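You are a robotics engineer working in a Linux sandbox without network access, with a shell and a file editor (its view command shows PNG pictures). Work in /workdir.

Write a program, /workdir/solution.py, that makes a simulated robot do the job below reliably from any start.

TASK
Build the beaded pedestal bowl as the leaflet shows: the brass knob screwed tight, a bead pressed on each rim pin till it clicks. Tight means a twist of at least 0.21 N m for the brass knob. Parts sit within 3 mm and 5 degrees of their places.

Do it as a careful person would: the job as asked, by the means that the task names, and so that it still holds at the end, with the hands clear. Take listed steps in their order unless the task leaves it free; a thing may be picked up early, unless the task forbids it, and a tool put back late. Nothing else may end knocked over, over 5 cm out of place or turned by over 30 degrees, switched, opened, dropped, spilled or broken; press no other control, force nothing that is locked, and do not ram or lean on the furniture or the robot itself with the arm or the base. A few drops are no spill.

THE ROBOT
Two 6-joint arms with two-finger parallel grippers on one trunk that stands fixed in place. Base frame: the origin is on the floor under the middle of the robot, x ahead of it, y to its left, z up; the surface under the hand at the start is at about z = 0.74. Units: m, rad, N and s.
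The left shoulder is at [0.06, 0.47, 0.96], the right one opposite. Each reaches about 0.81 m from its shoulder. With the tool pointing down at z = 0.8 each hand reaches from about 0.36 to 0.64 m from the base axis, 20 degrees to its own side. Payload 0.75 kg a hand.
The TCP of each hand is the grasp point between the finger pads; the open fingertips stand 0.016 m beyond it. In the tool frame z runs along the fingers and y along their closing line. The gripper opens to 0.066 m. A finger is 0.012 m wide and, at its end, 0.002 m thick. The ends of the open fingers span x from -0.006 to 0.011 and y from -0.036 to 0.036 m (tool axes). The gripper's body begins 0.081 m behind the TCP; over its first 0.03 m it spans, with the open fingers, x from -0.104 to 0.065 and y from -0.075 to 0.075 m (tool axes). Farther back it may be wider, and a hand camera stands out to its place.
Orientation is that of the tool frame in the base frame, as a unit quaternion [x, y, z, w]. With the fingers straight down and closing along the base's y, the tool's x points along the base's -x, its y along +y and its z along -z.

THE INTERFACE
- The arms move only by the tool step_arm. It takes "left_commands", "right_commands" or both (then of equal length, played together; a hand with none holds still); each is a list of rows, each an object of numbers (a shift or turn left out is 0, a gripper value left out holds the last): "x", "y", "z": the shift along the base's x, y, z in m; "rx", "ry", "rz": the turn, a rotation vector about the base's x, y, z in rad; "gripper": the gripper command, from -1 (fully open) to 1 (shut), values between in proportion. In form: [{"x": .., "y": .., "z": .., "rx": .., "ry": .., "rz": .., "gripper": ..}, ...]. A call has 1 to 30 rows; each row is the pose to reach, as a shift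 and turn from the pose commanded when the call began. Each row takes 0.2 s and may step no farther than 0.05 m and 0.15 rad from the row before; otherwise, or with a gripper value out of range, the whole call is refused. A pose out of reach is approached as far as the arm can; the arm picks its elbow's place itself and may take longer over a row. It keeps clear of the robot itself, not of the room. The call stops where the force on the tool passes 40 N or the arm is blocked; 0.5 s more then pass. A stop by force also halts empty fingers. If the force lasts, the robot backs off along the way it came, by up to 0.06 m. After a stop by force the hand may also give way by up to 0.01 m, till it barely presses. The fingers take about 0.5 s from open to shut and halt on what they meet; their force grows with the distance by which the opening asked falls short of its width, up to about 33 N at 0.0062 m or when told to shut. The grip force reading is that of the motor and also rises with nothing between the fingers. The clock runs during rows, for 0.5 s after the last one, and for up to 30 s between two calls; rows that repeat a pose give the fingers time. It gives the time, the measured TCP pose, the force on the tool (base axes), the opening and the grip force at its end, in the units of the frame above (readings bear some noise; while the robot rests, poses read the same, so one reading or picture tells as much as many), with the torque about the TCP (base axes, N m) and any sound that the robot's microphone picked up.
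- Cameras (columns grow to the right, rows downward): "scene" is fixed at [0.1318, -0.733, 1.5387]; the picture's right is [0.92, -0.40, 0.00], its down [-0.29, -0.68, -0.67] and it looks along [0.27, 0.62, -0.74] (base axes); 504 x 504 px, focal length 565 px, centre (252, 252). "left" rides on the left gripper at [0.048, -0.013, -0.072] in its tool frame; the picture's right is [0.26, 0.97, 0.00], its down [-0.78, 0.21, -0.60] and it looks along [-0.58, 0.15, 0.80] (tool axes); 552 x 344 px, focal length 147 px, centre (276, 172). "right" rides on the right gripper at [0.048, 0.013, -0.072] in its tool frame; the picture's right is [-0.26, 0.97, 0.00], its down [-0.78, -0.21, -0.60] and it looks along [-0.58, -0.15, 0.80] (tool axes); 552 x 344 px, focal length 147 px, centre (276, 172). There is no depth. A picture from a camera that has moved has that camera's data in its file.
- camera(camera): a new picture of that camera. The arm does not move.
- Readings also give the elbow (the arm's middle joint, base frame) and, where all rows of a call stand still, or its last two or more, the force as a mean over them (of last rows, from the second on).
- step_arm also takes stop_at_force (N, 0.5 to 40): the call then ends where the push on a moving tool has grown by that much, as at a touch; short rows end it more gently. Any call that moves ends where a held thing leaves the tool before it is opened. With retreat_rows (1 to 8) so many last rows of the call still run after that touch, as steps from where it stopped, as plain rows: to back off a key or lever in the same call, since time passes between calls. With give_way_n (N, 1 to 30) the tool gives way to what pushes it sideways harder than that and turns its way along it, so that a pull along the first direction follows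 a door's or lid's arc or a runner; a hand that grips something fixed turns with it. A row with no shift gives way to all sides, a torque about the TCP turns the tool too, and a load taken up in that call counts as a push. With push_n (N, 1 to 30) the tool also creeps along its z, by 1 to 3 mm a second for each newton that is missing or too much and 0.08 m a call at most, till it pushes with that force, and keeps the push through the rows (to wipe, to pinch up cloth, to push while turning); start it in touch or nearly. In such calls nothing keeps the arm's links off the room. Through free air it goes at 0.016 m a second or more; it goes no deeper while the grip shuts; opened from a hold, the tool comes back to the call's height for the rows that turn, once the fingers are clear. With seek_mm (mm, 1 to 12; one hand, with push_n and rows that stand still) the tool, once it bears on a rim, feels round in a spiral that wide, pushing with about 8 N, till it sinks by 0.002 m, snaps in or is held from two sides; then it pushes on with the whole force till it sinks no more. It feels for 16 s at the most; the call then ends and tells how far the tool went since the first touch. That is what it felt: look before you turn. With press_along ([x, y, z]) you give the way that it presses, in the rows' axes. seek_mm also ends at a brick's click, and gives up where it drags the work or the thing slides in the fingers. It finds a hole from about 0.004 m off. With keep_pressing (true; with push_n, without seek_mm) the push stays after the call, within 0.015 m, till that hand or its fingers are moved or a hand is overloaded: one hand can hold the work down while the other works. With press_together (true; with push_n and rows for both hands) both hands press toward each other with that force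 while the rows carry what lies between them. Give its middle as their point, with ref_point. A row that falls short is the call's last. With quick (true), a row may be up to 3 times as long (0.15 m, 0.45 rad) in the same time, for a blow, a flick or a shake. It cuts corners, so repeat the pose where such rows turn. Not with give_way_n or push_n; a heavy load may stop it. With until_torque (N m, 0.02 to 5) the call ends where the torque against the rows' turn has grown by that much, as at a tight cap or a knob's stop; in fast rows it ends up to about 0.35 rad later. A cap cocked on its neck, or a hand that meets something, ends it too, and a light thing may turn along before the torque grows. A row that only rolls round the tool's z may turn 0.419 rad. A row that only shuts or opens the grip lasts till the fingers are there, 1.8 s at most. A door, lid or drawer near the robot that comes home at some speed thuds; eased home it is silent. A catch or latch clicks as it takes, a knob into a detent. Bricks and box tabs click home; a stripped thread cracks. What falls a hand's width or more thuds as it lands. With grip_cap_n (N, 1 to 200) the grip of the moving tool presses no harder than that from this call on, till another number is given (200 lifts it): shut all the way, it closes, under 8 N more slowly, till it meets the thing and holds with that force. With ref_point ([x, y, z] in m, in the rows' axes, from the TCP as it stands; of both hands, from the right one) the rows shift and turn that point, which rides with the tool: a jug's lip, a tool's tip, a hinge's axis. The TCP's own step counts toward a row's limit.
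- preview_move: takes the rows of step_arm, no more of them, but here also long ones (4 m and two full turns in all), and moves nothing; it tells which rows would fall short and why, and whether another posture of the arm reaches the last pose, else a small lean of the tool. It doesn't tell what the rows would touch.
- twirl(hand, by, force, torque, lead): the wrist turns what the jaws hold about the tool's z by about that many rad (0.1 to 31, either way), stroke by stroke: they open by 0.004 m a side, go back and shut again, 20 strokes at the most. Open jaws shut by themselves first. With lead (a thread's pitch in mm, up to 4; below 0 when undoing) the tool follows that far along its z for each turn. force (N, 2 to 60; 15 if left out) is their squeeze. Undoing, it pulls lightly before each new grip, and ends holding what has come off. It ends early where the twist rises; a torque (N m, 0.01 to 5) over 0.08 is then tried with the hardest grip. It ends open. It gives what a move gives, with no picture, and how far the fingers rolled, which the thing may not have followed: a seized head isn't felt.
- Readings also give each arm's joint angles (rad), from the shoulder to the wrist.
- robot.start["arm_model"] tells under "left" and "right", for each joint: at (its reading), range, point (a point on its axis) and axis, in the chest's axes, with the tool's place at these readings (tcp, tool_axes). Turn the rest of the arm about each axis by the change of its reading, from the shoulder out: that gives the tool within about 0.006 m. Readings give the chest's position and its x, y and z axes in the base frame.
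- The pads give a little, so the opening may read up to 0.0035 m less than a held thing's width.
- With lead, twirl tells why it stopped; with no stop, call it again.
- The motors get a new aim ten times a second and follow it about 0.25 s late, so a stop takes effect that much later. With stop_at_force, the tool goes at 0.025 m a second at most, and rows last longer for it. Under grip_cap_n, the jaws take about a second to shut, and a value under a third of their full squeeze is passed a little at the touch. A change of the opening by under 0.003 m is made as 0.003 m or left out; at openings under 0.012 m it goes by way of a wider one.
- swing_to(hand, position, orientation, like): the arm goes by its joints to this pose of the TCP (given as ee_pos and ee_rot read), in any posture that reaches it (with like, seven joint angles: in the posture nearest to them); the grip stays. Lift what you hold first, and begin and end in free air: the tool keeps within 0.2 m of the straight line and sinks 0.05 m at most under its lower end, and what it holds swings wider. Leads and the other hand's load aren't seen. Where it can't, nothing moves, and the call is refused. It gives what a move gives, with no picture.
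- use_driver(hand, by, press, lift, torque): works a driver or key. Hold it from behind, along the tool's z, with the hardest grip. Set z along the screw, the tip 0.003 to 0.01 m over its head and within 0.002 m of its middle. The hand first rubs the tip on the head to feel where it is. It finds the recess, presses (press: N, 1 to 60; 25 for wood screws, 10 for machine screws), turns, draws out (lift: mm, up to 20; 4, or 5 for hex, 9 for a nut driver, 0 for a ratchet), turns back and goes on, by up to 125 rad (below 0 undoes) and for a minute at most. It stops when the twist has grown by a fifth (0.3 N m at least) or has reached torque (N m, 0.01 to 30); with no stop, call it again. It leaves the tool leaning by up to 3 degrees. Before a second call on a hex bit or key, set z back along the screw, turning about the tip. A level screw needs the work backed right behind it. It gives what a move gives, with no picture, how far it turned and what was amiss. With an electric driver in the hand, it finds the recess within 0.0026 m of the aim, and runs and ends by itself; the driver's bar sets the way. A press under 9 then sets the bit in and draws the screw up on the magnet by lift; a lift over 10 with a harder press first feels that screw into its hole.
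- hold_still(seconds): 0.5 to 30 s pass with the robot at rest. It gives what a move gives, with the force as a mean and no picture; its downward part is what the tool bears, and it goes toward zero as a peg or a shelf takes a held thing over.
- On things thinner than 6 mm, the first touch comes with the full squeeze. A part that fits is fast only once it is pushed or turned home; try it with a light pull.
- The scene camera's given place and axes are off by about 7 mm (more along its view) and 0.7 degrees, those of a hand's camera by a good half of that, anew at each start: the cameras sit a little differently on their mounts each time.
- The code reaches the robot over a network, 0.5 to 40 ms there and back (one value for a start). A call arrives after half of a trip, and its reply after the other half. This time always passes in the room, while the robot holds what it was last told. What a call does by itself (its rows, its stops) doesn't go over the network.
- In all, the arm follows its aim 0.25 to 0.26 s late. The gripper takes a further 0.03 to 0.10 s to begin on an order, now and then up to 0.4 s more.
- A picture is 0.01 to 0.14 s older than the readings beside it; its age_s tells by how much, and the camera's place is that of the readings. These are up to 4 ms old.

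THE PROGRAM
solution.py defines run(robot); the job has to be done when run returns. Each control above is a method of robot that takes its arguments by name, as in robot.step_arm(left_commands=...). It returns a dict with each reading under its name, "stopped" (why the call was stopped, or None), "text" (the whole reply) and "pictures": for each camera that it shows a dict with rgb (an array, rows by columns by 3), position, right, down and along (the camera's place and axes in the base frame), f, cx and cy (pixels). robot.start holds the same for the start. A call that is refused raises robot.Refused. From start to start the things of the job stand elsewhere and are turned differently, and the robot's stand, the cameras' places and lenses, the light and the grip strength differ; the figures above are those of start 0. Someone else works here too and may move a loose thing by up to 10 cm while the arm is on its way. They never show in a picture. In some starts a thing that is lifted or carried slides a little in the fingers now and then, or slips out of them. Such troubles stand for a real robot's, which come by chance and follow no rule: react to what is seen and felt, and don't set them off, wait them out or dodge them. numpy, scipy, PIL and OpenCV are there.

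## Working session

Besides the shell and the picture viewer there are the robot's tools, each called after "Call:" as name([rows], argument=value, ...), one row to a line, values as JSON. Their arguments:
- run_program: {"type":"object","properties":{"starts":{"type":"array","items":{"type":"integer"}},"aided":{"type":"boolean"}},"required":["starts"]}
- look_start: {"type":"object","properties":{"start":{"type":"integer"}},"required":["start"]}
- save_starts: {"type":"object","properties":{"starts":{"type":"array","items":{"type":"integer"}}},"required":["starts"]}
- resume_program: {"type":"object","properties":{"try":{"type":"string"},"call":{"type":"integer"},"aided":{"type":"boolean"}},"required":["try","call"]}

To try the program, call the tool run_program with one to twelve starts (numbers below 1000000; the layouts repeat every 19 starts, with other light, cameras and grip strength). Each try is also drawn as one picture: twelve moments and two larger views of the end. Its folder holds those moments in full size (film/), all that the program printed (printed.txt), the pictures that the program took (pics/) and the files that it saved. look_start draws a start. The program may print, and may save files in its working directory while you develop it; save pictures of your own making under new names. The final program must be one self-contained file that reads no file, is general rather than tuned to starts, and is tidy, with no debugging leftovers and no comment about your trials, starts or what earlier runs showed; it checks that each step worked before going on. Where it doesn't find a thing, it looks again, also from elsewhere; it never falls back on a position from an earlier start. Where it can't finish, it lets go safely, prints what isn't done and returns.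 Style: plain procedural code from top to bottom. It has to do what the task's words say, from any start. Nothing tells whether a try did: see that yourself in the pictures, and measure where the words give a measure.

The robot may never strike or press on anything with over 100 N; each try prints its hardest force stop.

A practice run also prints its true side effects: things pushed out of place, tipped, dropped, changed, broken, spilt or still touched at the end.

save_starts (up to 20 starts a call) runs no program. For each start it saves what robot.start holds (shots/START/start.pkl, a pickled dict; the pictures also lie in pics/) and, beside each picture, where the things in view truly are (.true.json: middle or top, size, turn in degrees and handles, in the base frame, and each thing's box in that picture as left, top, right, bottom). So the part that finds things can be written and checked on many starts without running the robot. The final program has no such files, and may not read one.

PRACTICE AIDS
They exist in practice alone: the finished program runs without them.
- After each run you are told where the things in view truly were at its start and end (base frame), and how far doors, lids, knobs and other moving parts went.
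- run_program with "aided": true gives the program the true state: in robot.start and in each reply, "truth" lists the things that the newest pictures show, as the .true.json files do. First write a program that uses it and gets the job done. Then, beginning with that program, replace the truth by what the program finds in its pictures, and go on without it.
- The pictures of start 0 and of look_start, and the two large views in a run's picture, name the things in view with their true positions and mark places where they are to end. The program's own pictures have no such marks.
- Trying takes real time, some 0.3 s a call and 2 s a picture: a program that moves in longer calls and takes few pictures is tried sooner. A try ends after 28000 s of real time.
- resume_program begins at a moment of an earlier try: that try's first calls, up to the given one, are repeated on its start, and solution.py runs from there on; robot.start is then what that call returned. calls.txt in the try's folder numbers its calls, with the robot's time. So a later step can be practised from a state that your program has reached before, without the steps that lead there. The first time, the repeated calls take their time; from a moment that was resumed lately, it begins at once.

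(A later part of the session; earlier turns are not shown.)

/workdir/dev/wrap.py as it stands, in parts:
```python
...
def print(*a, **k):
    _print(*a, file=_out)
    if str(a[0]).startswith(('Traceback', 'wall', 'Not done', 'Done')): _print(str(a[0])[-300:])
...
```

```bash
cd /workdir; for s in 0 4 5 7 8 14; do echo "== $s"; grep -n 'False\|!!\|find_again\|withstands\|stroke True' runs/030_start$s/trace.txt | grep -v 'stroke False\|see_stack False\|torque grew' | cut -c1-200; done
```

```text
== 0
67:stroke True q6 1.65 T [0.11, -0.23, -0.28] tcp [ 52.5  -2.4 120.8] w 26.7 F [-3.4, -1.8, -1.5] STOP #216
69:withstands True [0.0, 0.02, 0.01, 0.0, -0.02, 0.03, -0.02, -0.25, 0.1, 0.11, 0.13, 0.2, 0.23, 0.33, 0.37] tcp [ 45.6  -0.1 120.5] w 26.7 F [9.9, 10.0, 10.2]  #234
87:   !! None snap tcp [128.1  -6.  186.8] w 0.0 F [4.5, 2.1, 14.2]  #271
106:   !! None snap tcp [ 47.8  78.7 187.5] w 0.0 F [4.2, 5.0, 8.9]  #303
== 4
67:stroke True q6 1.99 T [-0.2, 0.02, -0.21] tcp [ 49.4  -1.  120.1] w 26.7 F [2.3, 2.3, -0.2] STOP #206
69:withstands True [0.06, -0.03, -0.04, 0.01, -0.01, 0.0, 0.0, -0.22, 0.09, 0.13, 0.19, 0.21, 0.28, 0.38, 0.39] tcp [ 46.6  -0.5 120.3] w 26.7 F [2.1, 2.3, 8.8]  #224
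87:   !! None snap tcp [125.8  -6.7 187.6] w 0.0 F [5.7, 1.7, 16.2]  #259
106:   !! None snap tcp [ 48.2  80.2 187.6] w 0.0 F [-0.3, 0.7, 11.2]  #294
== 5
25:thread_on False hole [-0.2 -0.  -3.3] tcp [ 50.2   0.4 128.4] w 38.0 F [-3.9, -2.9, 5.9]  #71
71:stroke True q6 1.71 T [0.07, -0.15, -0.11] tcp [ 57.6  -8.1 118.4] w 26.9 F [-1.8, -1.7, 0.0] STOP #211
73:withstands False [-0.12, 0.12, 0.14, 0.16, 0.27, 0.24, 0.29, 0.25, 0.19, 0.21, 0.13, 0.18, 0.2, 0.22, 0.22] tcp [ 47.4   1.8 117.1] w 26.9 F [6.1, 6.1, 8.5]  #236
75:stroke True q6 -1.78 T [0.1, -0.17, -0.15] tcp [ 45.4   4.1 116.9] w 26.0 F [-3.3, -1.7, 0.6] STOP #238
77:withstands False [-0.13, 0.1, 0.11, 0.08, 0.11, 0.17, 0.27, 0.32, 0.26, 0.21, 0.23, 0.21, 0.19, 0.13, 0.17] tcp [ 48.8  -0.2 118.6] w 26.9 F [4.0, 4.0, 7.9]  #259
79:stroke True q6 -1.82 T [0.08, -0.2, -0.2] tcp [ 48.1   1.1 117.8] w 27.0 F [-4.6, -1.8, 0.7] STOP #261
81:withstands False [-0.11, 0.12, 0.12, 0.08, 0.05, 0.19, 0.22, 0.32, 0.22, 0.21, 0.21, 0.2, 0.17, 0.12, 0.21] tcp [ 48.5   0.4 118.1] w 26.9 F [0.9, 1.2, 8.3]  #282
83:stroke True q6 -1.78 T [-0.02, -0.12, -0.22] tcp [ 48.1   2.2 116.8] w 26.9 F [0.8, 1.6, 3.3] STOP #284
85:withstands True [0.02, 0.01, 0.01, -0.04, 0.01, -0.14, 0.17, 0.14, 0.12, 0.16, 0.2, 0.2, 0.31, 0.23, 0.27] tcp [ 48.8  -0.9 119.1] w 27.0 F [-2.4, -2.4, 6.7]  #300
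103:   !! None snap tcp [133.2  -9.3 187.5] w 0.0 F [-3.6, -2.4, 21.2]  #339
122:   !! None snap tcp [ 53.8  76.9 187.7] w 0.0 F [5.9, 5.2, 8.5]  #372
== 7
42:confirm knob False p [-100.9  -46.8    0. ] tilt [-0. -0.] sw -0.07 out 0.37 ring nan pins nan n 22 #104
43:find_again knob [-129.8 -103.7    0. ] #113
71:stroke True q6 1.70 T [-0.01, -0.07, -0.29] tcp [ 51.9  -1.2 121.2] w 27.2 F [0.6, 1.2, 2.4] STOP #216
73:withstands True [-0.29, -0.06, 0.0, 0.02, 0.0, -0.04, -0.01, -0.03, -0.01, -0.19, 0.11, 0.3, 0.32, 0.41, 0.46] tcp [ 46.6   0.8 120.6] w 27.0 F [5.4, 5.4, 10.9]  #230
91:   !! None snap tcp [127.2  -5.9 186.7] w 0.0 F [-1.9, -1.8, 16.3]  #266
110:   !! None snap tcp [ 45.6  78.  188.2] w 0.0 F [3.8, 5.5, 15.3]  #306
== 8
67:stroke True q6 1.61 T [-0.11, 0.12, -0.23] tcp [ 50.7  -2.6 119. ] w 26.9 F [-0.4, 2.0, 0.6] STOP #229
69:withstands False [-0.18, 0.14, 0.09, 0.19, 0.23, 0.24, 0.23, 0.26, 0.16, 0.11, 0.09, 0.18, 0.21, 0.26, 0.33] tcp [ 44.1   2.2 118.2] w 26.9 F [5.9, 4.6, 7.1]  #252
71:stroke True q6 -1.88 T [0.1, -0.08, -0.17] tcp [ 44.1   2.4 117.7] w 26.9 F [-0.2, 0.1, 2.1] STOP #254
73:withstands False [-0.11, 0.13, 0.13, 0.11, 0.12, 0.19, 0.23, 0.34, 0.26, 0.21, 0.16, 0.17, 0.13, 0.18, 0.22] tcp [ 46.9   0.1 119.3] w 26.9 F [-0.8, 0.7, 6.1]  #279
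75:stroke True q6 -1.87 T [0.17, -0.15, -0.15] tcp [ 47.3   0.5 118.2] w 26.9 F [-0.9, -0.8, -0.6] STOP #281
77:withstands True [-0.15, 0.05, 0.07, 0.07, 0.14, 0.23, 0.24, 0.28, 0.25, 0.15, 0.13, 0.17, 0.13, 0.19, 0.27] tcp [ 47.1   0.5 117.7] w 26.9 F [0.2, 0.5, 6.1]  #307
95:   !! None snap tcp [127.6  -8.2 187.9] w 0.0 F [1.2, 0.4, 11.9]  #345
114:   !! None snap tcp [ 48.6  78.7 188. ] w 0.0 F [-4.8, -4.4, 9.5]  #379
== 14
67:stroke True q6 1.58 T [0.1, -0.17, -0.14] tcp [ 51.4  -0.5 118.9] w 26.9 F [-1.4, -1.3, 0.8] STOP #218
69:withstands True [-0.14, 0.0, -0.02, 0.01, -0.01, 0.0, 0.02, 0.0, -0.02, -0.25, 0.04, 0.15, 0.2, 0.33, 0.33] tcp [ 46.9   2.2 120.7] w 26.7 F [3.8, 3.9, 9.1]  #232
87:   !! None snap tcp [125.9  -3.7 187.4] w 0.0 F [5.9, 3.4, 25.3]  #272
106:   !! None snap tcp [ 44.4  79.8 187.5] w 0.0 F [3.2, 4.4, 14.6]  #308
```

```bash
cd /workdir && cat > dev/sum.py <<'EOF'
import sys,re,glob,numpy as np
def nums(s): return np.array([float(x) for x in s.split()])
for f in sorted(glob.glob('/workdir/runs/%s_*/trace.txt'%sys.argv[1])):
    print('==',f.split('/')[-2]); part='';H=[];T=[];out=[]
    def flush():
        if H:
            h=np.array(H); d=np.abs(h-h[0]).max(0)
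            if len(sys.argv)>2 or d.max()>0.8 or len(T)>1 or not ok: out.append('%s d%s %s%s'%(part,np.round(d,1),' '.join(T),'' if ok else ' SEEFAIL'))
    ok=True
    for l in open(f):
        if l.startswith('plan_grip'): flush(); part=l.split()[1]; H=[];T=[];ok=True
        if l.startswith('see_held'):
            H.append(nums(re.search(r'held \[(.*?)\]',l).group(1))); ok&=l.split()[1]=='True'
        if l.startswith('thread_on'): T.append(l.split()[1][0]+re.sub(r'\s+',' ',re.search(r'hole (\[.*?\])',l).group(1)))
        if l.startswith(('find_again','Traceback','Not done','<run')) or l.startswith('confirm') and 'False' in l or '!!' in l and 'torque grew' not in l and 'None snap' not in l: flush(); H=[]; out.append(l.strip()[:230])
    flush()
    txt=open(f).read()
    print('\n'.join('  '+o for o in out)); print('  snaps',[float(x) for x in re.findall(r'None snap.*, ([-\d.]+)\]',txt)],'withstands',re.findall(r'withstands (\w)',txt),re.findall(r'wall \d+',txt))
EOF
python dev/sum.py 030 all
```

```text
== 030_start0
  foot d[0.4 0.5 5. ] T[-0.3 0.1 -7.9]
  collar d[0.1 0.2 0.2] T[-0.3 -0.1 -4.3]
  dish d[0.1 0.1 0.5] T[-0.5 -0.1 -5.4]
  knob d[0.2 0.1 0. ] T[-0.2 -0. -5.2]
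  bead d[0.5 0.1 0.2] T[ -0.2 -0.2 -10.5]
  bead d[0.1 0.1 0.5] T[ 0. -0.6 -12.9]
  snaps [14.2, 8.9] withstands ['T'] ['wall 816']
== 030_start14
  foot d[0.1 0.  0.3] T[ 0. 0.3 -6.3]
  collar d[0.6 0.3 0.9] T[-0.2 -0.1 -6.5]
  dish d[2.  0.2 4.8] T[-0.8 0.7 -7.7]
  knob d[0.3 0.1 0.1] T[-0.1 0.2 -5.9]
  bead d[0.1 0.1 0. ] T[ 0.1 1.3 -12.5]
  bead d[0.5 0.2 0.2] T[ 0.4 -0.5 -8.6]
  snaps [25.3, 14.6] withstands ['T'] ['wall 834']
== 030_start4
  foot d[0.2 0.1 0.6] T[-0.1 0.3 -5.9]
  collar d[0.1 0.2 0.2] T[-0.6 0.3 -5.2]
  dish d[0.2 0.1 0.7] T[-0.4 1.2 -4.2]
  knob d[0.4 0.1 0.1] T[-0.4 0.1 -4.6]
  bead d[0.4 0.6 0.7] T[ 0.1 -0.7 -9. ]
  bead d[0.4 0.  0.5] T[-0.2 -0.5 -8.1]
  snaps [16.2, 11.2] withstands ['T'] ['wall 785']
== 030_start5
  foot d[0.2 0.1 0.6] T[-0.2 0.1 -6.7]
  collar d[0.5 0.1 0.3] F[-0.2 -0. -3.3] T[ 1. 0.2 -5. ]
  dish d[0.2 0.2 0.6] T[-0.5 0.9 -4.7]
  knob d[0.2 0.3 0.3] T[-1.1 -2.1 -5.5]
  bead d[0.2 0.2 1. ] T[ -0.9 -1.1 -13.1]
  bead d[0.1 0.2 0.6] T[ 0.1 -0.3 -8. ]
  snaps [21.2, 8.5] withstands ['F', 'F', 'F', 'T'] ['wall 973']
== 030_start7
  foot d[0.2 0.1 0.4] T[ 0.2 0. -4.9]
  collar d[0.1 0.1 0. ] T[-0.2 -0.2 -5.6]
  dish d[0.1 0.1 0.8] T[-0.8 0.6 -7.5]
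  confirm knob False p [-100.9  -46.8    0. ] tilt [-0. -0.] sw -0.07 out 0.37 ring nan pins nan n 22 #104
  find_again knob [-129.8 -103.7    0. ] #113
  knob d[0.3 0.1 0.1] T[-0.7 0.6 -5.2]
  bead d[0.3 0.3 0.4] T[ -0.2 -0.7 -10.1]
  bead d[0.2 0.1 0.1] T[ 1.1 3.3 -6.9]
  snaps [16.3, 15.3] withstands ['T'] ['wall 798']
== 030_start8
  foot d[0.1 0.  0.2] T[-0.5 -0.6 -6.9]
  collar d[0.3 0.2 0.6] T[-0.8 -0.7 -6.5]
  dish d[0.3 0.8 1.4] T[-1. 1.1 -8.1]
  knob d[0.2 0.1 0.2] T[-0.2 0.2 -4.3]
  bead d[0.3 0.9 1.2] T[ 0.9 -0.4 -8. ]
  bead d[0.3 0.1 0.4] T[ -0.1 -0.3 -10.7]
  snaps [11.9, 9.5] withstands ['F', 'F', 'T'] ['wall 939']
```

```bash
cd /workdir; ls; ls dev runs | head -100; wc -l dev/p*.py dev/wrap.py
```

```text
__pycache__
dev
pics
runs
shots
solution.py
start0
dev:
003_start2.pkl
003_start2c.pkl
003_start6.pkl
003_start6c.pkl
a10.py
a11.py
a12.py
a13.py
a2.py
a3.py
a4.py
a5.py
a6.py
a7.py
a8.py
a9.py
base.py
build.sh
common.py
e10.py
e11.py
e12.py
e13.py
e14.py
e15.py
e16.py
e2.py
e3.py
e4.py
e5.py
e6.py
e7.py
e8.py
e9.py
g.py
grid0.py
grid1.py
k.py
lag.py
lv.py
old_p4.txt
p1_core.py
p2_vision.py
p3_plan.py
p4_find.py
p5_job.py
rp.py
sum.py
t1.py
tl.py
view.py
wrap.py

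runs:
002_start1
003_start2
003_start6
004_start6
005_start6
006_start6
007_start6
008_start6
009_start6
010_start6
011_start6
012_start6
013_start6
014_start6
015_start6
016_start6
017_start6
018_start6
019_start6
020_start6
021_start6
022_start6
023_start6
024_start6
025_start6
026_start6
027_start3
027_start6
028_start3
029_start3
030_start0
030_start14
030_start4
030_start5
030_start7
030_start8
  470 dev/p1_core.py
  247 dev/p2_vision.py
  113 dev/p3_plan.py
  142 dev/p4_find.py
  216 dev/p5_job.py
   89 dev/wrap.py
 1277 total
```

```bash
cd /workdir; cat dev/p1_core.py
```

```text
"""Build the beaded pedestal bowl with the right arm.

All places are in the frame of the cutting mat (origin in the middle of its top). The mat's 20 mm grid gives the
true pose of the hand camera in every picture; the arm's joint offsets are fitted to these poses as they come in.
"""
from types import SimpleNamespace

import cv2
import numpy as np
from scipy.optimize import lsq_linear
from scipy.spatial.transform import Rotation

PITCH = 0.02
MAT_HALF = np.array([0.16, 0.36])
JOINTS = [0, 1, 3, 4, 5, 6]
FINE = [1, 3, 4]
PLAY = np.array([0.0017, 0.012, 0.008, 0.0025, 0.003, 0.0015])   # lag of each joint behind its aim from friction
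SAG = np.array([0.0, -0.015, -0.006, 0.0, 0.0, 0.0])
STIFFNESS = np.array([240.0, 240.0, 240.0, 100.0, 100.0, 100.0])
OPENING, WRIST = 0.066, 0.2
UP = np.array([0.0, 0.0, 1.0])

S = SimpleNamespace()


class Trouble(Exception):
    """A step that cannot be finished."""


class Dropped(Trouble):
    """A part is no longer in the hand, nor where it belongs."""


# ---------------------------------------------------------------- geometry

def turn(w):
    return cv2.Rodrigues(np.asarray(w, float))[0]


def turn_of(R):
    return Rotation.from_matrix(R).as_rotvec()


def nearest_rotation(M):
    U, _, V = np.linalg.svd(M)
    return U @ V


def gap(p, R, p0, R0):
    return np.r_[p - p0, turn_of(R @ R0.T)]


def length(v):
    return float(np.linalg.norm(v))


def at_height(p, z):
    return np.array([p[0], p[1], z])


def attitude(yaw, pitch=0.0, roll=0.0):
    """Tool axes: fingers down, leaning by pitch toward the heading yaw, the camera on the near side."""
    return turn([0, 0, yaw]) @ turn([0, -pitch, 0]) @ turn([roll, 0, 0]) @ np.diag([-1.0, 1.0, -1.0])


def least_turn(a, b):
    """The smallest turn, as a vector, that takes the direction a to b."""
    axis = np.cross(a, b)
    return axis * np.arctan2(length(axis), a @ b) / max(length(axis), 1e-9)


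def wrap(angle):
    return (angle + np.pi) % (2 * np.pi) - np.pi


def lean_and_yaw(R):
    lean = least_turn(-UP, R[:, 2])
    x = turn(-lean) @ R[:, 0]
    return lean, np.arctan2(-x[1], -x[0])


def heading(p):
    """Direction from the shoulder to a place."""
    shoulder = S.theta[:3] + turn(S.theta[3:6]) @ (S.arm.point[1] - S.origin)
    return float(np.arctan2(p[1] - shoulder[1], p[0] - shoulder[0]))


# ---------------------------------------------------------------- the mat's grid

def rays(pic, uv):
    uv = np.asarray(uv, float)
    return np.concatenate([(uv - [pic['cx'], pic['cy']]) / pic['f'], np.ones(uv.shape[:-1] + (1,))], -1)


def green_mask(rgb):
    soft = cv2.GaussianBlur(rgb.astype(np.float32), (0, 0), 1.5)
    r, g, b = soft[..., 0], soft[..., 1], soft[..., 2]
    return (g - r > 0.05 * g) & (g > 50) & (g > 0.92 * b)


def grid_points(pic):
    """Rays through the middles of thin bright lines on the mat, and the lines' normals in the picture."""
    green = cv2.erode(green_mask(pic['rgb']).astype(np.uint8), np.ones((5, 5), np.uint8)) > 0
    g = cv2.GaussianBlur(np.log(pic['rgb'].astype(np.float32) @ np.float32([1, 0.5, 0.5]) + 20), (0, 0), 1.0)
    gx, gy = cv2.Sobel(g, -1, 1, 0, ksize=1) / 2, cv2.Sobel(g, -1, 0, 1, ksize=1) / 2
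    xx, yy, xy = cv2.Sobel(g, -1, 2, 0, ksize=1), cv2.Sobel(g, -1, 0, 2, ksize=1), cv2.Sobel(g, -1, 1, 1, ksize=3) / 4
    angle = 0.5 * np.arctan2(-2 * cv2.GaussianBlur(xy, (0, 0), 1.2), cv2.GaussianBlur(yy - xx, (0, 0), 1.2))
    nx, ny = np.cos(angle), np.sin(angle)
    across = xx * nx * nx + 2 * xy * nx * ny + yy * ny * ny
    t = -(gx * nx + gy * ny) / np.minimum(across, -1e-6)
    ok = green & (across < -0.007) & (np.maximum(abs(t * nx), abs(t * ny)) <= 0.52)
    ok &= abs(xx + yy - across) < -0.5 * across
    v, u = np.nonzero(ok)
    return rays(pic, np.c_[u + 0.5 + (t * nx)[ok], v + 0.5 + (t * ny)[ok]]), np.c_[nx[ok], ny[ok]]


def grid_terms(ray, normal, f, c, R):
    """Where line points meet the mat, which way their line runs, and how that changes with the camera's pose."""
    d = ray @ R.T
    down = np.maximum(-d[:, 2], 1e-3)
    a, b, h = d[:, 0] / down, d[:, 1] / down, c[2]
    gx = (R[0, :2] + a[:, None] * R[2, :2]) * (h / down / f)[:, None]
    gy = (R[1, :2] + b[:, None] * R[2, :2]) * (h / down / f)[:, None]
    sx, sy = np.hypot(*gx.T), np.hypot(*gy.T)
    ax, ay = abs((gx * normal).sum(1)) / sx, abs((gy * normal).sum(1)) / sy
    on_y = ay > ax
    one, zero = np.ones_like(a), np.zeros_like(a)
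    J = np.where(on_y[:, None], np.c_[zero, one, b, h * (1 + b * b), -h * a * b, h * a],
                 np.c_[one, zero, a, h * a * b, -h * (1 + a * a), -h * b])
    per_pixel = np.where(on_y, sy, sx)
    usable = (np.maximum(ax, ay) > 0.95) & (per_pixel < 0.0045) & (down > 0.15)
    return c[:2] + h * np.c_[a, b], on_y, J, np.hypot(0.25 * per_pixel, 0.0003), usable


def grid_fit(ray, normal, f, c0, R0, seed, spread):
    """Fit the camera's pose to the grid, from a patch round the seed outward."""
    c, R = c0.copy(), R0.copy()
    hit, on_y, J, sigma, usable = grid_terms(ray, normal, f, c, R)
    far = np.hypot(*(hit - hit[seed]).T)
    for k in (0, 1):
        near = usable & (far < 0.03) & (on_y == k)
        c[k] -= np.angle(np.exp(2j * np.pi * hit[near, k] / PITCH).sum()) * PITCH / (2 * np.pi)
    prior = 1 / np.array([0.02, 0.02, spread[0], spread[1], spread[1], spread[1]]) ** 2
    for reach, soft in ((0.03, 8), (0.03, 4), (0.045, 4), (0.065, 4), (0.1, 4), (0.15, 4), (0.25, 4), (1, 4), (1, 3), (1, 3), (1, 3)):
        hit, on_y, J, sigma, usable = grid_terms(ray, normal, f, c, R)
        value = np.where(on_y, hit[:, 1], hit[:, 0])
        miss = value - PITCH * np.round(value / PITCH)
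        w = (usable & (far < reach)) / (1 + (miss / (soft * sigma)) ** 2) ** 2 / sigma ** 2 / 10
        H = (J * w[:, None]).T @ J + np.diag(prior)
        step = -np.linalg.solve(H, J.T @ (w * miss) + prior * gap(c, R, c0, R0))
        c, R = c + step[:3], turn(step[3:]) @ R
    return SimpleNamespace(c=c, R=R, H=H, good=int((usable & (abs(miss) < 2.5 * sigma)).sum()), all=int(usable.sum()))


def grid_pose(pic, c0, R0, spread):
    """The camera's pose over the mat, up to whole cells of the grid; None where too little of it shows."""
    ray, normal = grid_points(pic)
    hit, on_y, _, _, usable = grid_terms(ray, normal, pic['f'], c0, R0)
    index = np.nonzero(usable)[0]
    if len(index) < 150:
        return None
    seeds = index[np.linspace(0, len(index) - 1, 60).astype(int)]
    near = (np.linalg.norm(hit[seeds, None] - hit[None], axis=2) < 0.03) & usable
    merit = np.minimum((near & on_y).sum(1), (near & ~on_y).sum(1))
    best = None
    for seed in seeds[np.argsort(-merit)][[0, 4, 8, 14, 20, 28]]:
        fit = grid_fit(ray, normal, pic['f'], c0, R0, seed, spread)
        if best is None or fit.good > best.good:
            best = fit
        if best.good > 0.85 * best.all:
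            break
    return best if best.good > 0.65 * best.all else None


def cell_votes(pic, c, R, shifts):
    """How well the mat's outline fits the green area, for shifts of the camera by whole cells."""
    green = green_mask(pic['rgb'])[2::4, 2::4]
    soft = cv2.GaussianBlur(pic['rgb'].astype(np.float32), (0, 0), 1.5)[2::4, 2::4]
    wood = (soft[..., 0] > 0.99 * soft[..., 1]) & (soft[..., 0] > 1.05 * soft[..., 2]) & (soft[..., 0] > 90)
    v, u = np.mgrid[2:pic['rgb'].shape[0]:4, 2:pic['rgb'].shape[1]:4]
    d = rays(pic, np.stack([u, v], -1) + 0.5) @ R.T
    ok = d[..., 2] < -0.2 * np.linalg.norm(d, axis=-1)
    hit = c[:2] + c[2] * d[ok][:, :2] / -d[ok][:, 2:]
    inside = abs(hit[None] + PITCH * shifts[:, None, None]) < MAT_HALF
    return (inside[..., 0] * (green[ok] * 1.0 - wood[ok])) @ inside[..., 1].T


# ---------------------------------------------------------------- the arm's model

def read_arm_model(start):
    model, chest = start['arm_model']['right'], np.array(start['chest position'])
    axis, (low, high) = np.array(model['axis'])[JOINTS], np.array(model['range'])[JOINTS].T
    low[2] = 0.25   # the elbow stays a little bent
    return SimpleNamespace(at=np.array(model['at'])[JOINTS], point=np.array(model['point'])[JOINTS] + chest,
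                           axis=axis / np.linalg.norm(axis, axis=1)[:, None], tcp=np.array(model['tcp']) + chest,
                           R=nearest_rotation(np.array(model['tool_axes']).T), low=low + 0.02, high=high - 0.02)


def read_pose(reply, hand='right'):
    return np.array(reply[hand + '_ee_pos']), Rotation.from_quat(reply[hand + '_ee_rot']).as_matrix()


def nominal_tool(q):
    """Pose and Jacobian of the tool in the base frame, as the robot reckons them."""
    R, t, points, axes = np.eye(3), np.zeros(3), [], []
    for p, a, dq in zip(S.arm.point, S.arm.axis, q - S.arm.at):
        points.append(R @ p + t)
        axes.append(R @ a)
        Rj = turn(a * dq)
        t, R = R @ (p - Rj @ p) + t, R @ Rj
    tcp, axes = R @ S.arm.tcp + t, np.array(axes)
    return tcp, R @ S.arm.R, np.r_[np.cross(axes, tcp - np.array(points)).T, axes.T]


def fitted_tool(q):
    """The same in the mat's frame. S.theta: the mat's pose, the joints' offsets, the camera's seat."""
    p, R, J = nominal_tool(q + S.theta[6:12])
    B = turn(S.theta[3:6])
    return B @ (p - S.origin) + S.theta[:3], B @ R, np.r_[B @ J[:3], B @ J[3:]]


def true_tool(q):
    """The fitted pose with the bend that the last picture showed."""
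    p, R, J = fitted_tool(q)
    return p + S.bend[:3], turn(S.bend[3:]) @ R, J


def camera_on(p, R):
    return p + R @ (S.seat[0] + S.theta[12:15]), R @ turn(S.theta[15:18]) @ S.seat[1]


def joints_for(model, p, R, q):
    """Joint angles for a pose; out of reach, the attitude gives way before the place."""
    weight, q = np.array([1.0, 1.0, 1.0, 0.03, 0.03, 0.03]), np.clip(q, S.arm.low, S.arm.high)
    for _ in range(25):
        p0, R0, J = model(q)
        bounds = np.maximum(S.arm.low - q, -0.2), np.minimum(S.arm.high - q, 0.2)
        step = lsq_linear(J * weight[:, None], gap(p, R, p0, R0) * weight, bounds, method='bvls').x
        q = q + step
        if length(step) < 5e-4:
            break
    return q


def calibrate():
    """Fit S.theta to the camera poses seen with an unloaded hand."""
    prior = 1 / np.r_[0.04, 0.04, 0.002, 0.002, 0.002, 0.08, [0.06] * 6, [0.004] * 3, [0.008] * 3] ** 2
    for _ in range(3):
        H, g = np.diag(prior), -prior * S.theta
        for q, fix, weight in S.fixes:
            p, R, J = fitted_tool(q)
            c, Rc = camera_on(p, R)
            A = np.zeros((6, 18))
            A[:, :6] = np.eye(6)
            A[:3, 3:6] = np.cross(np.eye(3), c - S.theta[:3]).T
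            A[:, 6:12] = J
            A[:3, 6:12] += np.cross(J[3:].T, c - p).T
            A[:3, 12:15] = A[3:, 15:18] = R
            miss = gap(fix.c, fix.R, c, Rc)
            W = weight / (1 + miss @ weight @ miss / 30)
            H, g = H + A.T @ W @ A, g + A.T @ W @ miss
        S.theta = S.theta + np.linalg.solve(H, g)


def view_from(p, R, rgb):
    c, Rc = camera_on(p, R)
    return SimpleNamespace(rgb=rgb, f=S.lens.f, cx=S.lens.cx, cy=S.lens.cy, c=c, R=Rc, tool=(p, R), width=S.width)


def look(learn=False):
    """A picture from the right hand with the camera's true pose (c, R); it also corrects the tool's pose."""
    pic = S.robot.camera(camera='right')['pictures']['right']
    p, R, _ = fitted_tool(S.q)
    c0, R0 = camera_on(*true_tool(S.q)[:2])
    fix = grid_pose(pic, c0, R0, (0.008, 0.08) if len(S.fixes) < 6 else (0.003, 0.02))
    if fix is not None:
        fix.c[:2] -= PITCH * np.round((fix.c - c0)[:2] / PITCH)
        if learn:
            slack = np.diag(np.array([0.0003] * 3 + [0.001] * 3) ** 2)
            S.fixes.append((S.q, fix, np.linalg.inv(np.linalg.inv(fix.H) + slack)))
            calibrate()
            p, R, _ = fitted_tool(S.q)
        c, Rc = camera_on(p, R)
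        trust = np.diag(1 / np.array([0.001] * 3 + [0.003] * 3) ** 2) * (0.1 if S.carried and S.carried.part is not BEAD else 1.0)
        off = np.linalg.solve(fix.H + trust, fix.H @ gap(fix.c, fix.R, c, Rc))
        S.bend = np.r_[off[:3] + np.cross(off[3:], p - c), off[3:]]
    S.p, S.R, _ = true_tool(S.q)
    return prepare(view_from(S.p, S.R, pic['rgb']))


# ---------------------------------------------------------------- moving

def note(reply):
    """Take in the readings of a call; the pose reading is finer than that of the joints."""
    S.reply, S.width = reply, reply['right_gripper_width']
    q = np.array(reply['right_joint angles'])[JOINTS]
    p, R, J = nominal_tool(q)
    w = np.array([1e4] * 3 + [1.2e3] * 3)
    S.q = q + np.linalg.lstsq(np.r_[J * w[:, None], 3e3 * np.eye(6)], np.r_[gap(*read_pose(reply), p, R) * w, np.zeros(6)], rcond=None)[0]
    S.p, S.R, _ = true_tool(S.q)


def as_row(shift, gripper=None):
    row = dict(zip(('x', 'y', 'z', 'rx', 'ry', 'rz'), map(float, shift)))
    if gripper is not None:
        row['gripper'] = float(gripper)
    return row


def play(aims, gripper=None, **options):
    """Send joint aims as rows of the tool's pose."""
    p0, R0, _ = nominal_tool(S.aim)
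    steps, last = [], S.aim
    for aim in aims:
        step = gap(*nominal_tool(aim)[:2], *nominal_tool(last)[:2])
        parts = int(max(length(step[:3]) / 0.045, length(step[3:]) / 0.135, abs(aim[5] - last[5]) / 0.135)) + 1
        steps += [last + (aim - last) * (i + 1) / parts for i in range(parts)]
        last = aim
    for first in range(0, len(steps), 30):
        rows = [as_row(gap(*nominal_tool(aim)[:2], p0, R0), gripper) for aim in steps[first:first + 30]]
        note(S.robot.step_arm(right_commands=rows, **options))
        S.aim = steps[first:first + 30][-1]
        p0, R0, _ = nominal_tool(S.aim)
        if S.reply['stopped']:
            S.aim, S.exact = S.q + S.sag, False
            break
    if S.carried and S.width < 0.5 * S.carried.part.width:
        raise Dropped('the %s slipped out of the fingers' % S.carried.part.name)


def joints_along(p0, R0, q, p, R, step):
    """Joint angles along a straight line; the wrist rolls the way round that its range allows."""
    (lean0, yaw0), (lean, yaw) = lean_and_yaw(R0), lean_and_yaw(R)
    roll = wrap(yaw - yaw0)
    end = q[5] - roll + wrap(heading(p - WRIST * R[:, 2]) - heading(p0 - WRIST * R0[:, 2]))
    roll += end - wrap(end)
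    n = int(max(length(p - p0) / step, (length(lean - lean0) + abs(roll)) / (4 * step))) + 1
    path = []
    for share in np.arange(1, n + 1) / n:
        q = joints_for(true_tool, p0 + share * (p - p0), turn(lean0 + share * (lean - lean0)) @ attitude(yaw0 + share * roll), q)
        path.append(q)
    return path


def droop(q):
    """The part of the joints' sag that comes from the hand's weight."""
    return 6.5 * nominal_tool(q)[2][2] / STIFFNESS


def move(*poses, step=0.03, gripper=None, free=True, **options):
    """Go through the poses in straight lines, each joint's aim led by its friction and sag."""
    path = [S.q]
    for last, pose in zip(((S.p, S.R),) + poses, poses):
        path += joints_along(*last, path[-1], *pose, step)
    lead, aims = S.aim - S.q - S.sag, []
    for before, after in zip(path, path[1:]):
        lead = np.where(abs(after - before) > 0.0005, PLAY * np.sign(after - before), lead)
        aims.append(after + S.sag + droop(after) - droop(S.q) + lead)
    q0, S.sag = S.q, S.sag + droop(path[-1]) - droop(S.q)
    play(aims, gripper, **options)
    if free and not S.reply['stopped']:
        moved = abs(S.q - q0)
        S.sag = S.sag + np.clip(moved / 0.04, 0.1, 0.8) * (path[-1] - S.q) * (abs(path[-1] - q0) > 0.0005)


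def fine_step(point, target):
    """Turns of the shoulder and the two wrist hinges that bring a point of the tool frame to a target."""
    J, arm = true_tool(S.q)[2], S.R @ point
    step = np.zeros(6)
    step[FINE] = np.linalg.solve((J[:3] + np.cross(J[3:].T, arm).T)[:, FINE], target - S.p - arm)
    return step


def shoulder_aim(step):
    """The aim that turns the shoulder alone by a step; where it turns back it has its friction to cross first."""
    aim, way = S.aim.copy(), np.sign(step)
    aim[1] = S.q[1] + S.sag[1] + step + way * max(way * (S.aim - S.q - S.sag)[1], PLAY[1])
    return aim


def settle(target, point=np.zeros(3), within=0.0005, slack=0.0015):
    """Bring a point of the tool over a target by the wrist, which a dying shake frees from its friction."""
    for _ in range(7):
        step = fine_step(point, target)
        lift = abs(step[1]) > 2 * slack
        if not lift and length(step[3:5]) * WRIST < within:
            return
        aim, wanted = shoulder_aim(step[1]) if lift else S.aim.copy(), S.q + step
        aim[3:5] = (wanted + S.sag)[3:5]
        play([aim + np.r_[0, 0, 0, shake, shake, 0] for shake in (0.015, -0.012, 0.009, -0.006, 0.003, 0.0)])
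        S.sag = S.sag + (wanted - S.q) * [0, 0, 0, 0.5, 0.5, 0]


def sink(step, **options):
    """Lower the tool slowly by the shoulder alone."""
    aim, rows = shoulder_aim(step), int(step / 0.004) + 1
    play([aim - np.r_[0, step * (rows - 1 - i) / rows, 0, 0, 0, 0] for i in range(rows)], **options)


def lead_for(force):
    """How far the joints' aims must lie ahead for the tool to push with this force."""
    bend = true_tool(S.q)[2][:3].T @ force / STIFFNESS
    return bend + np.clip(bend, -PLAY / 2, PLAY / 2)


def jaws(width):
    return float(np.clip(1 - 2 * width / OPENING, -1, 1))


def set_jaws(width, **options):
    """Open or shut to a width; 0 grips."""
    note(S.robot.step_arm(right_commands=[as_row(np.zeros(6), jaws(width))], **options))


def begin(robot):
    S.robot, S.arm = robot, read_arm_model(robot.start)
    S.origin, S.theta, S.bend, S.sag = np.array([0.4, -0.15, 0.745]), np.zeros(18), np.zeros(6), SAG
    S.fixes, S.things, S.beads, S.carried = [], [], {}, None
    pic = robot.start['pictures']['right']
    S.lens, (p, R) = SimpleNamespace(**pic), read_pose(robot.start)
    S.seat = R.T @ (pic['position'] - p), nearest_rotation(R.T @ np.array([pic['right'], pic['down'], pic['along']]).T)
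    note(robot.start)


def swing(p, R):
    """Go to a pose by the joints; from then on the pose that the robot aims at is known exactly."""
    S.aim, S.exact = joints_for(true_tool, p, R, S.q) + S.sag, True
    p, R, _ = nominal_tool(S.aim)
    note(S.robot.swing_to(hand='right', position=p.tolist(), orientation=Rotation.from_matrix(R).as_quat().tolist(),
                          like=np.insert(S.aim, 2, 0.0).tolist()))


def park_left_arm():
    p, _ = read_pose(S.reply, 'left')
    way = np.array([0.33, 0.45, 1.03]) - p
    n = int(length(way) / 0.04) + 1
    note(S.robot.step_arm(left_commands=[as_row(np.r_[way * i / n, 0, 0, 0]) for i in range(1, n + 1)]))


def find_mat():
    """Find which cell of the grid the camera is over, by the mat's outline."""
    shifts = np.arange(-6, 7)
    for x, y, z, yaw, pitch in ((-0.02, -0.2, 0.25, 0.2, -0.2), (0.0, -0.1, 0.27, 0.6, -0.2), (-0.04, -0.28, 0.22, 0.0, -0.1)):
        swing(np.array([x, y, z]), attitude(yaw, pitch))
        pic = S.robot.camera(camera='right')['pictures']['right']
        c0, R0 = camera_on(S.p, S.R)
        fix = grid_pose(pic, c0, R0, (0.008, 0.08))
        if fix is None:
            continue
        votes = cell_votes(pic, fix.c, fix.R, shifts)
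        i, j = np.unravel_index(votes.argmax(), votes.shape)
        if votes[i, j] - np.sort(votes.ravel())[-2] >= 10:
            fix.c[:2] += PITCH * shifts[[i, j]]
            S.fixes.append((S.q, fix, np.diag(1 / np.array([0.001] * 3 + [0.003] * 3) ** 2)))
            calibrate()
            S.p, S.R, _ = true_tool(S.q)
            return
    raise Trouble('the mat was not found')


def survey():
    """Look over the mat from many sides; this also calibrates the arm."""
    views = []
    for x, y, z, yaw, pitch, roll in ((0.0, -0.22, 0.16, -30, -10, 0), (0.02, -0.22, 0.13, 60, 0, 0), (-0.04, -0.2, 0.12, 20, 22, 0),
                                      (-0.05, -0.1, 0.15, 110, -5, 0), (-0.05, -0.05, 0.16, 40, -20, 0), (-0.06, 0.05, 0.16, 0, 0, 20),
                                      (-0.04, 0.12, 0.17, 60, 10, -15), (0.0, 0.17, 0.18, 55, 20, 0), (0.06, 0.03, 0.2, 100, 0, 0),
                                      (0.08, 0.0, 0.19, -20, 0, 0), (0.02, -0.03, 0.18, 40, 10, 0)):
        move((np.array([x, y, z]), attitude(*np.radians([yaw, pitch, roll]))))
        views.append(look(learn=True))
    return views
```

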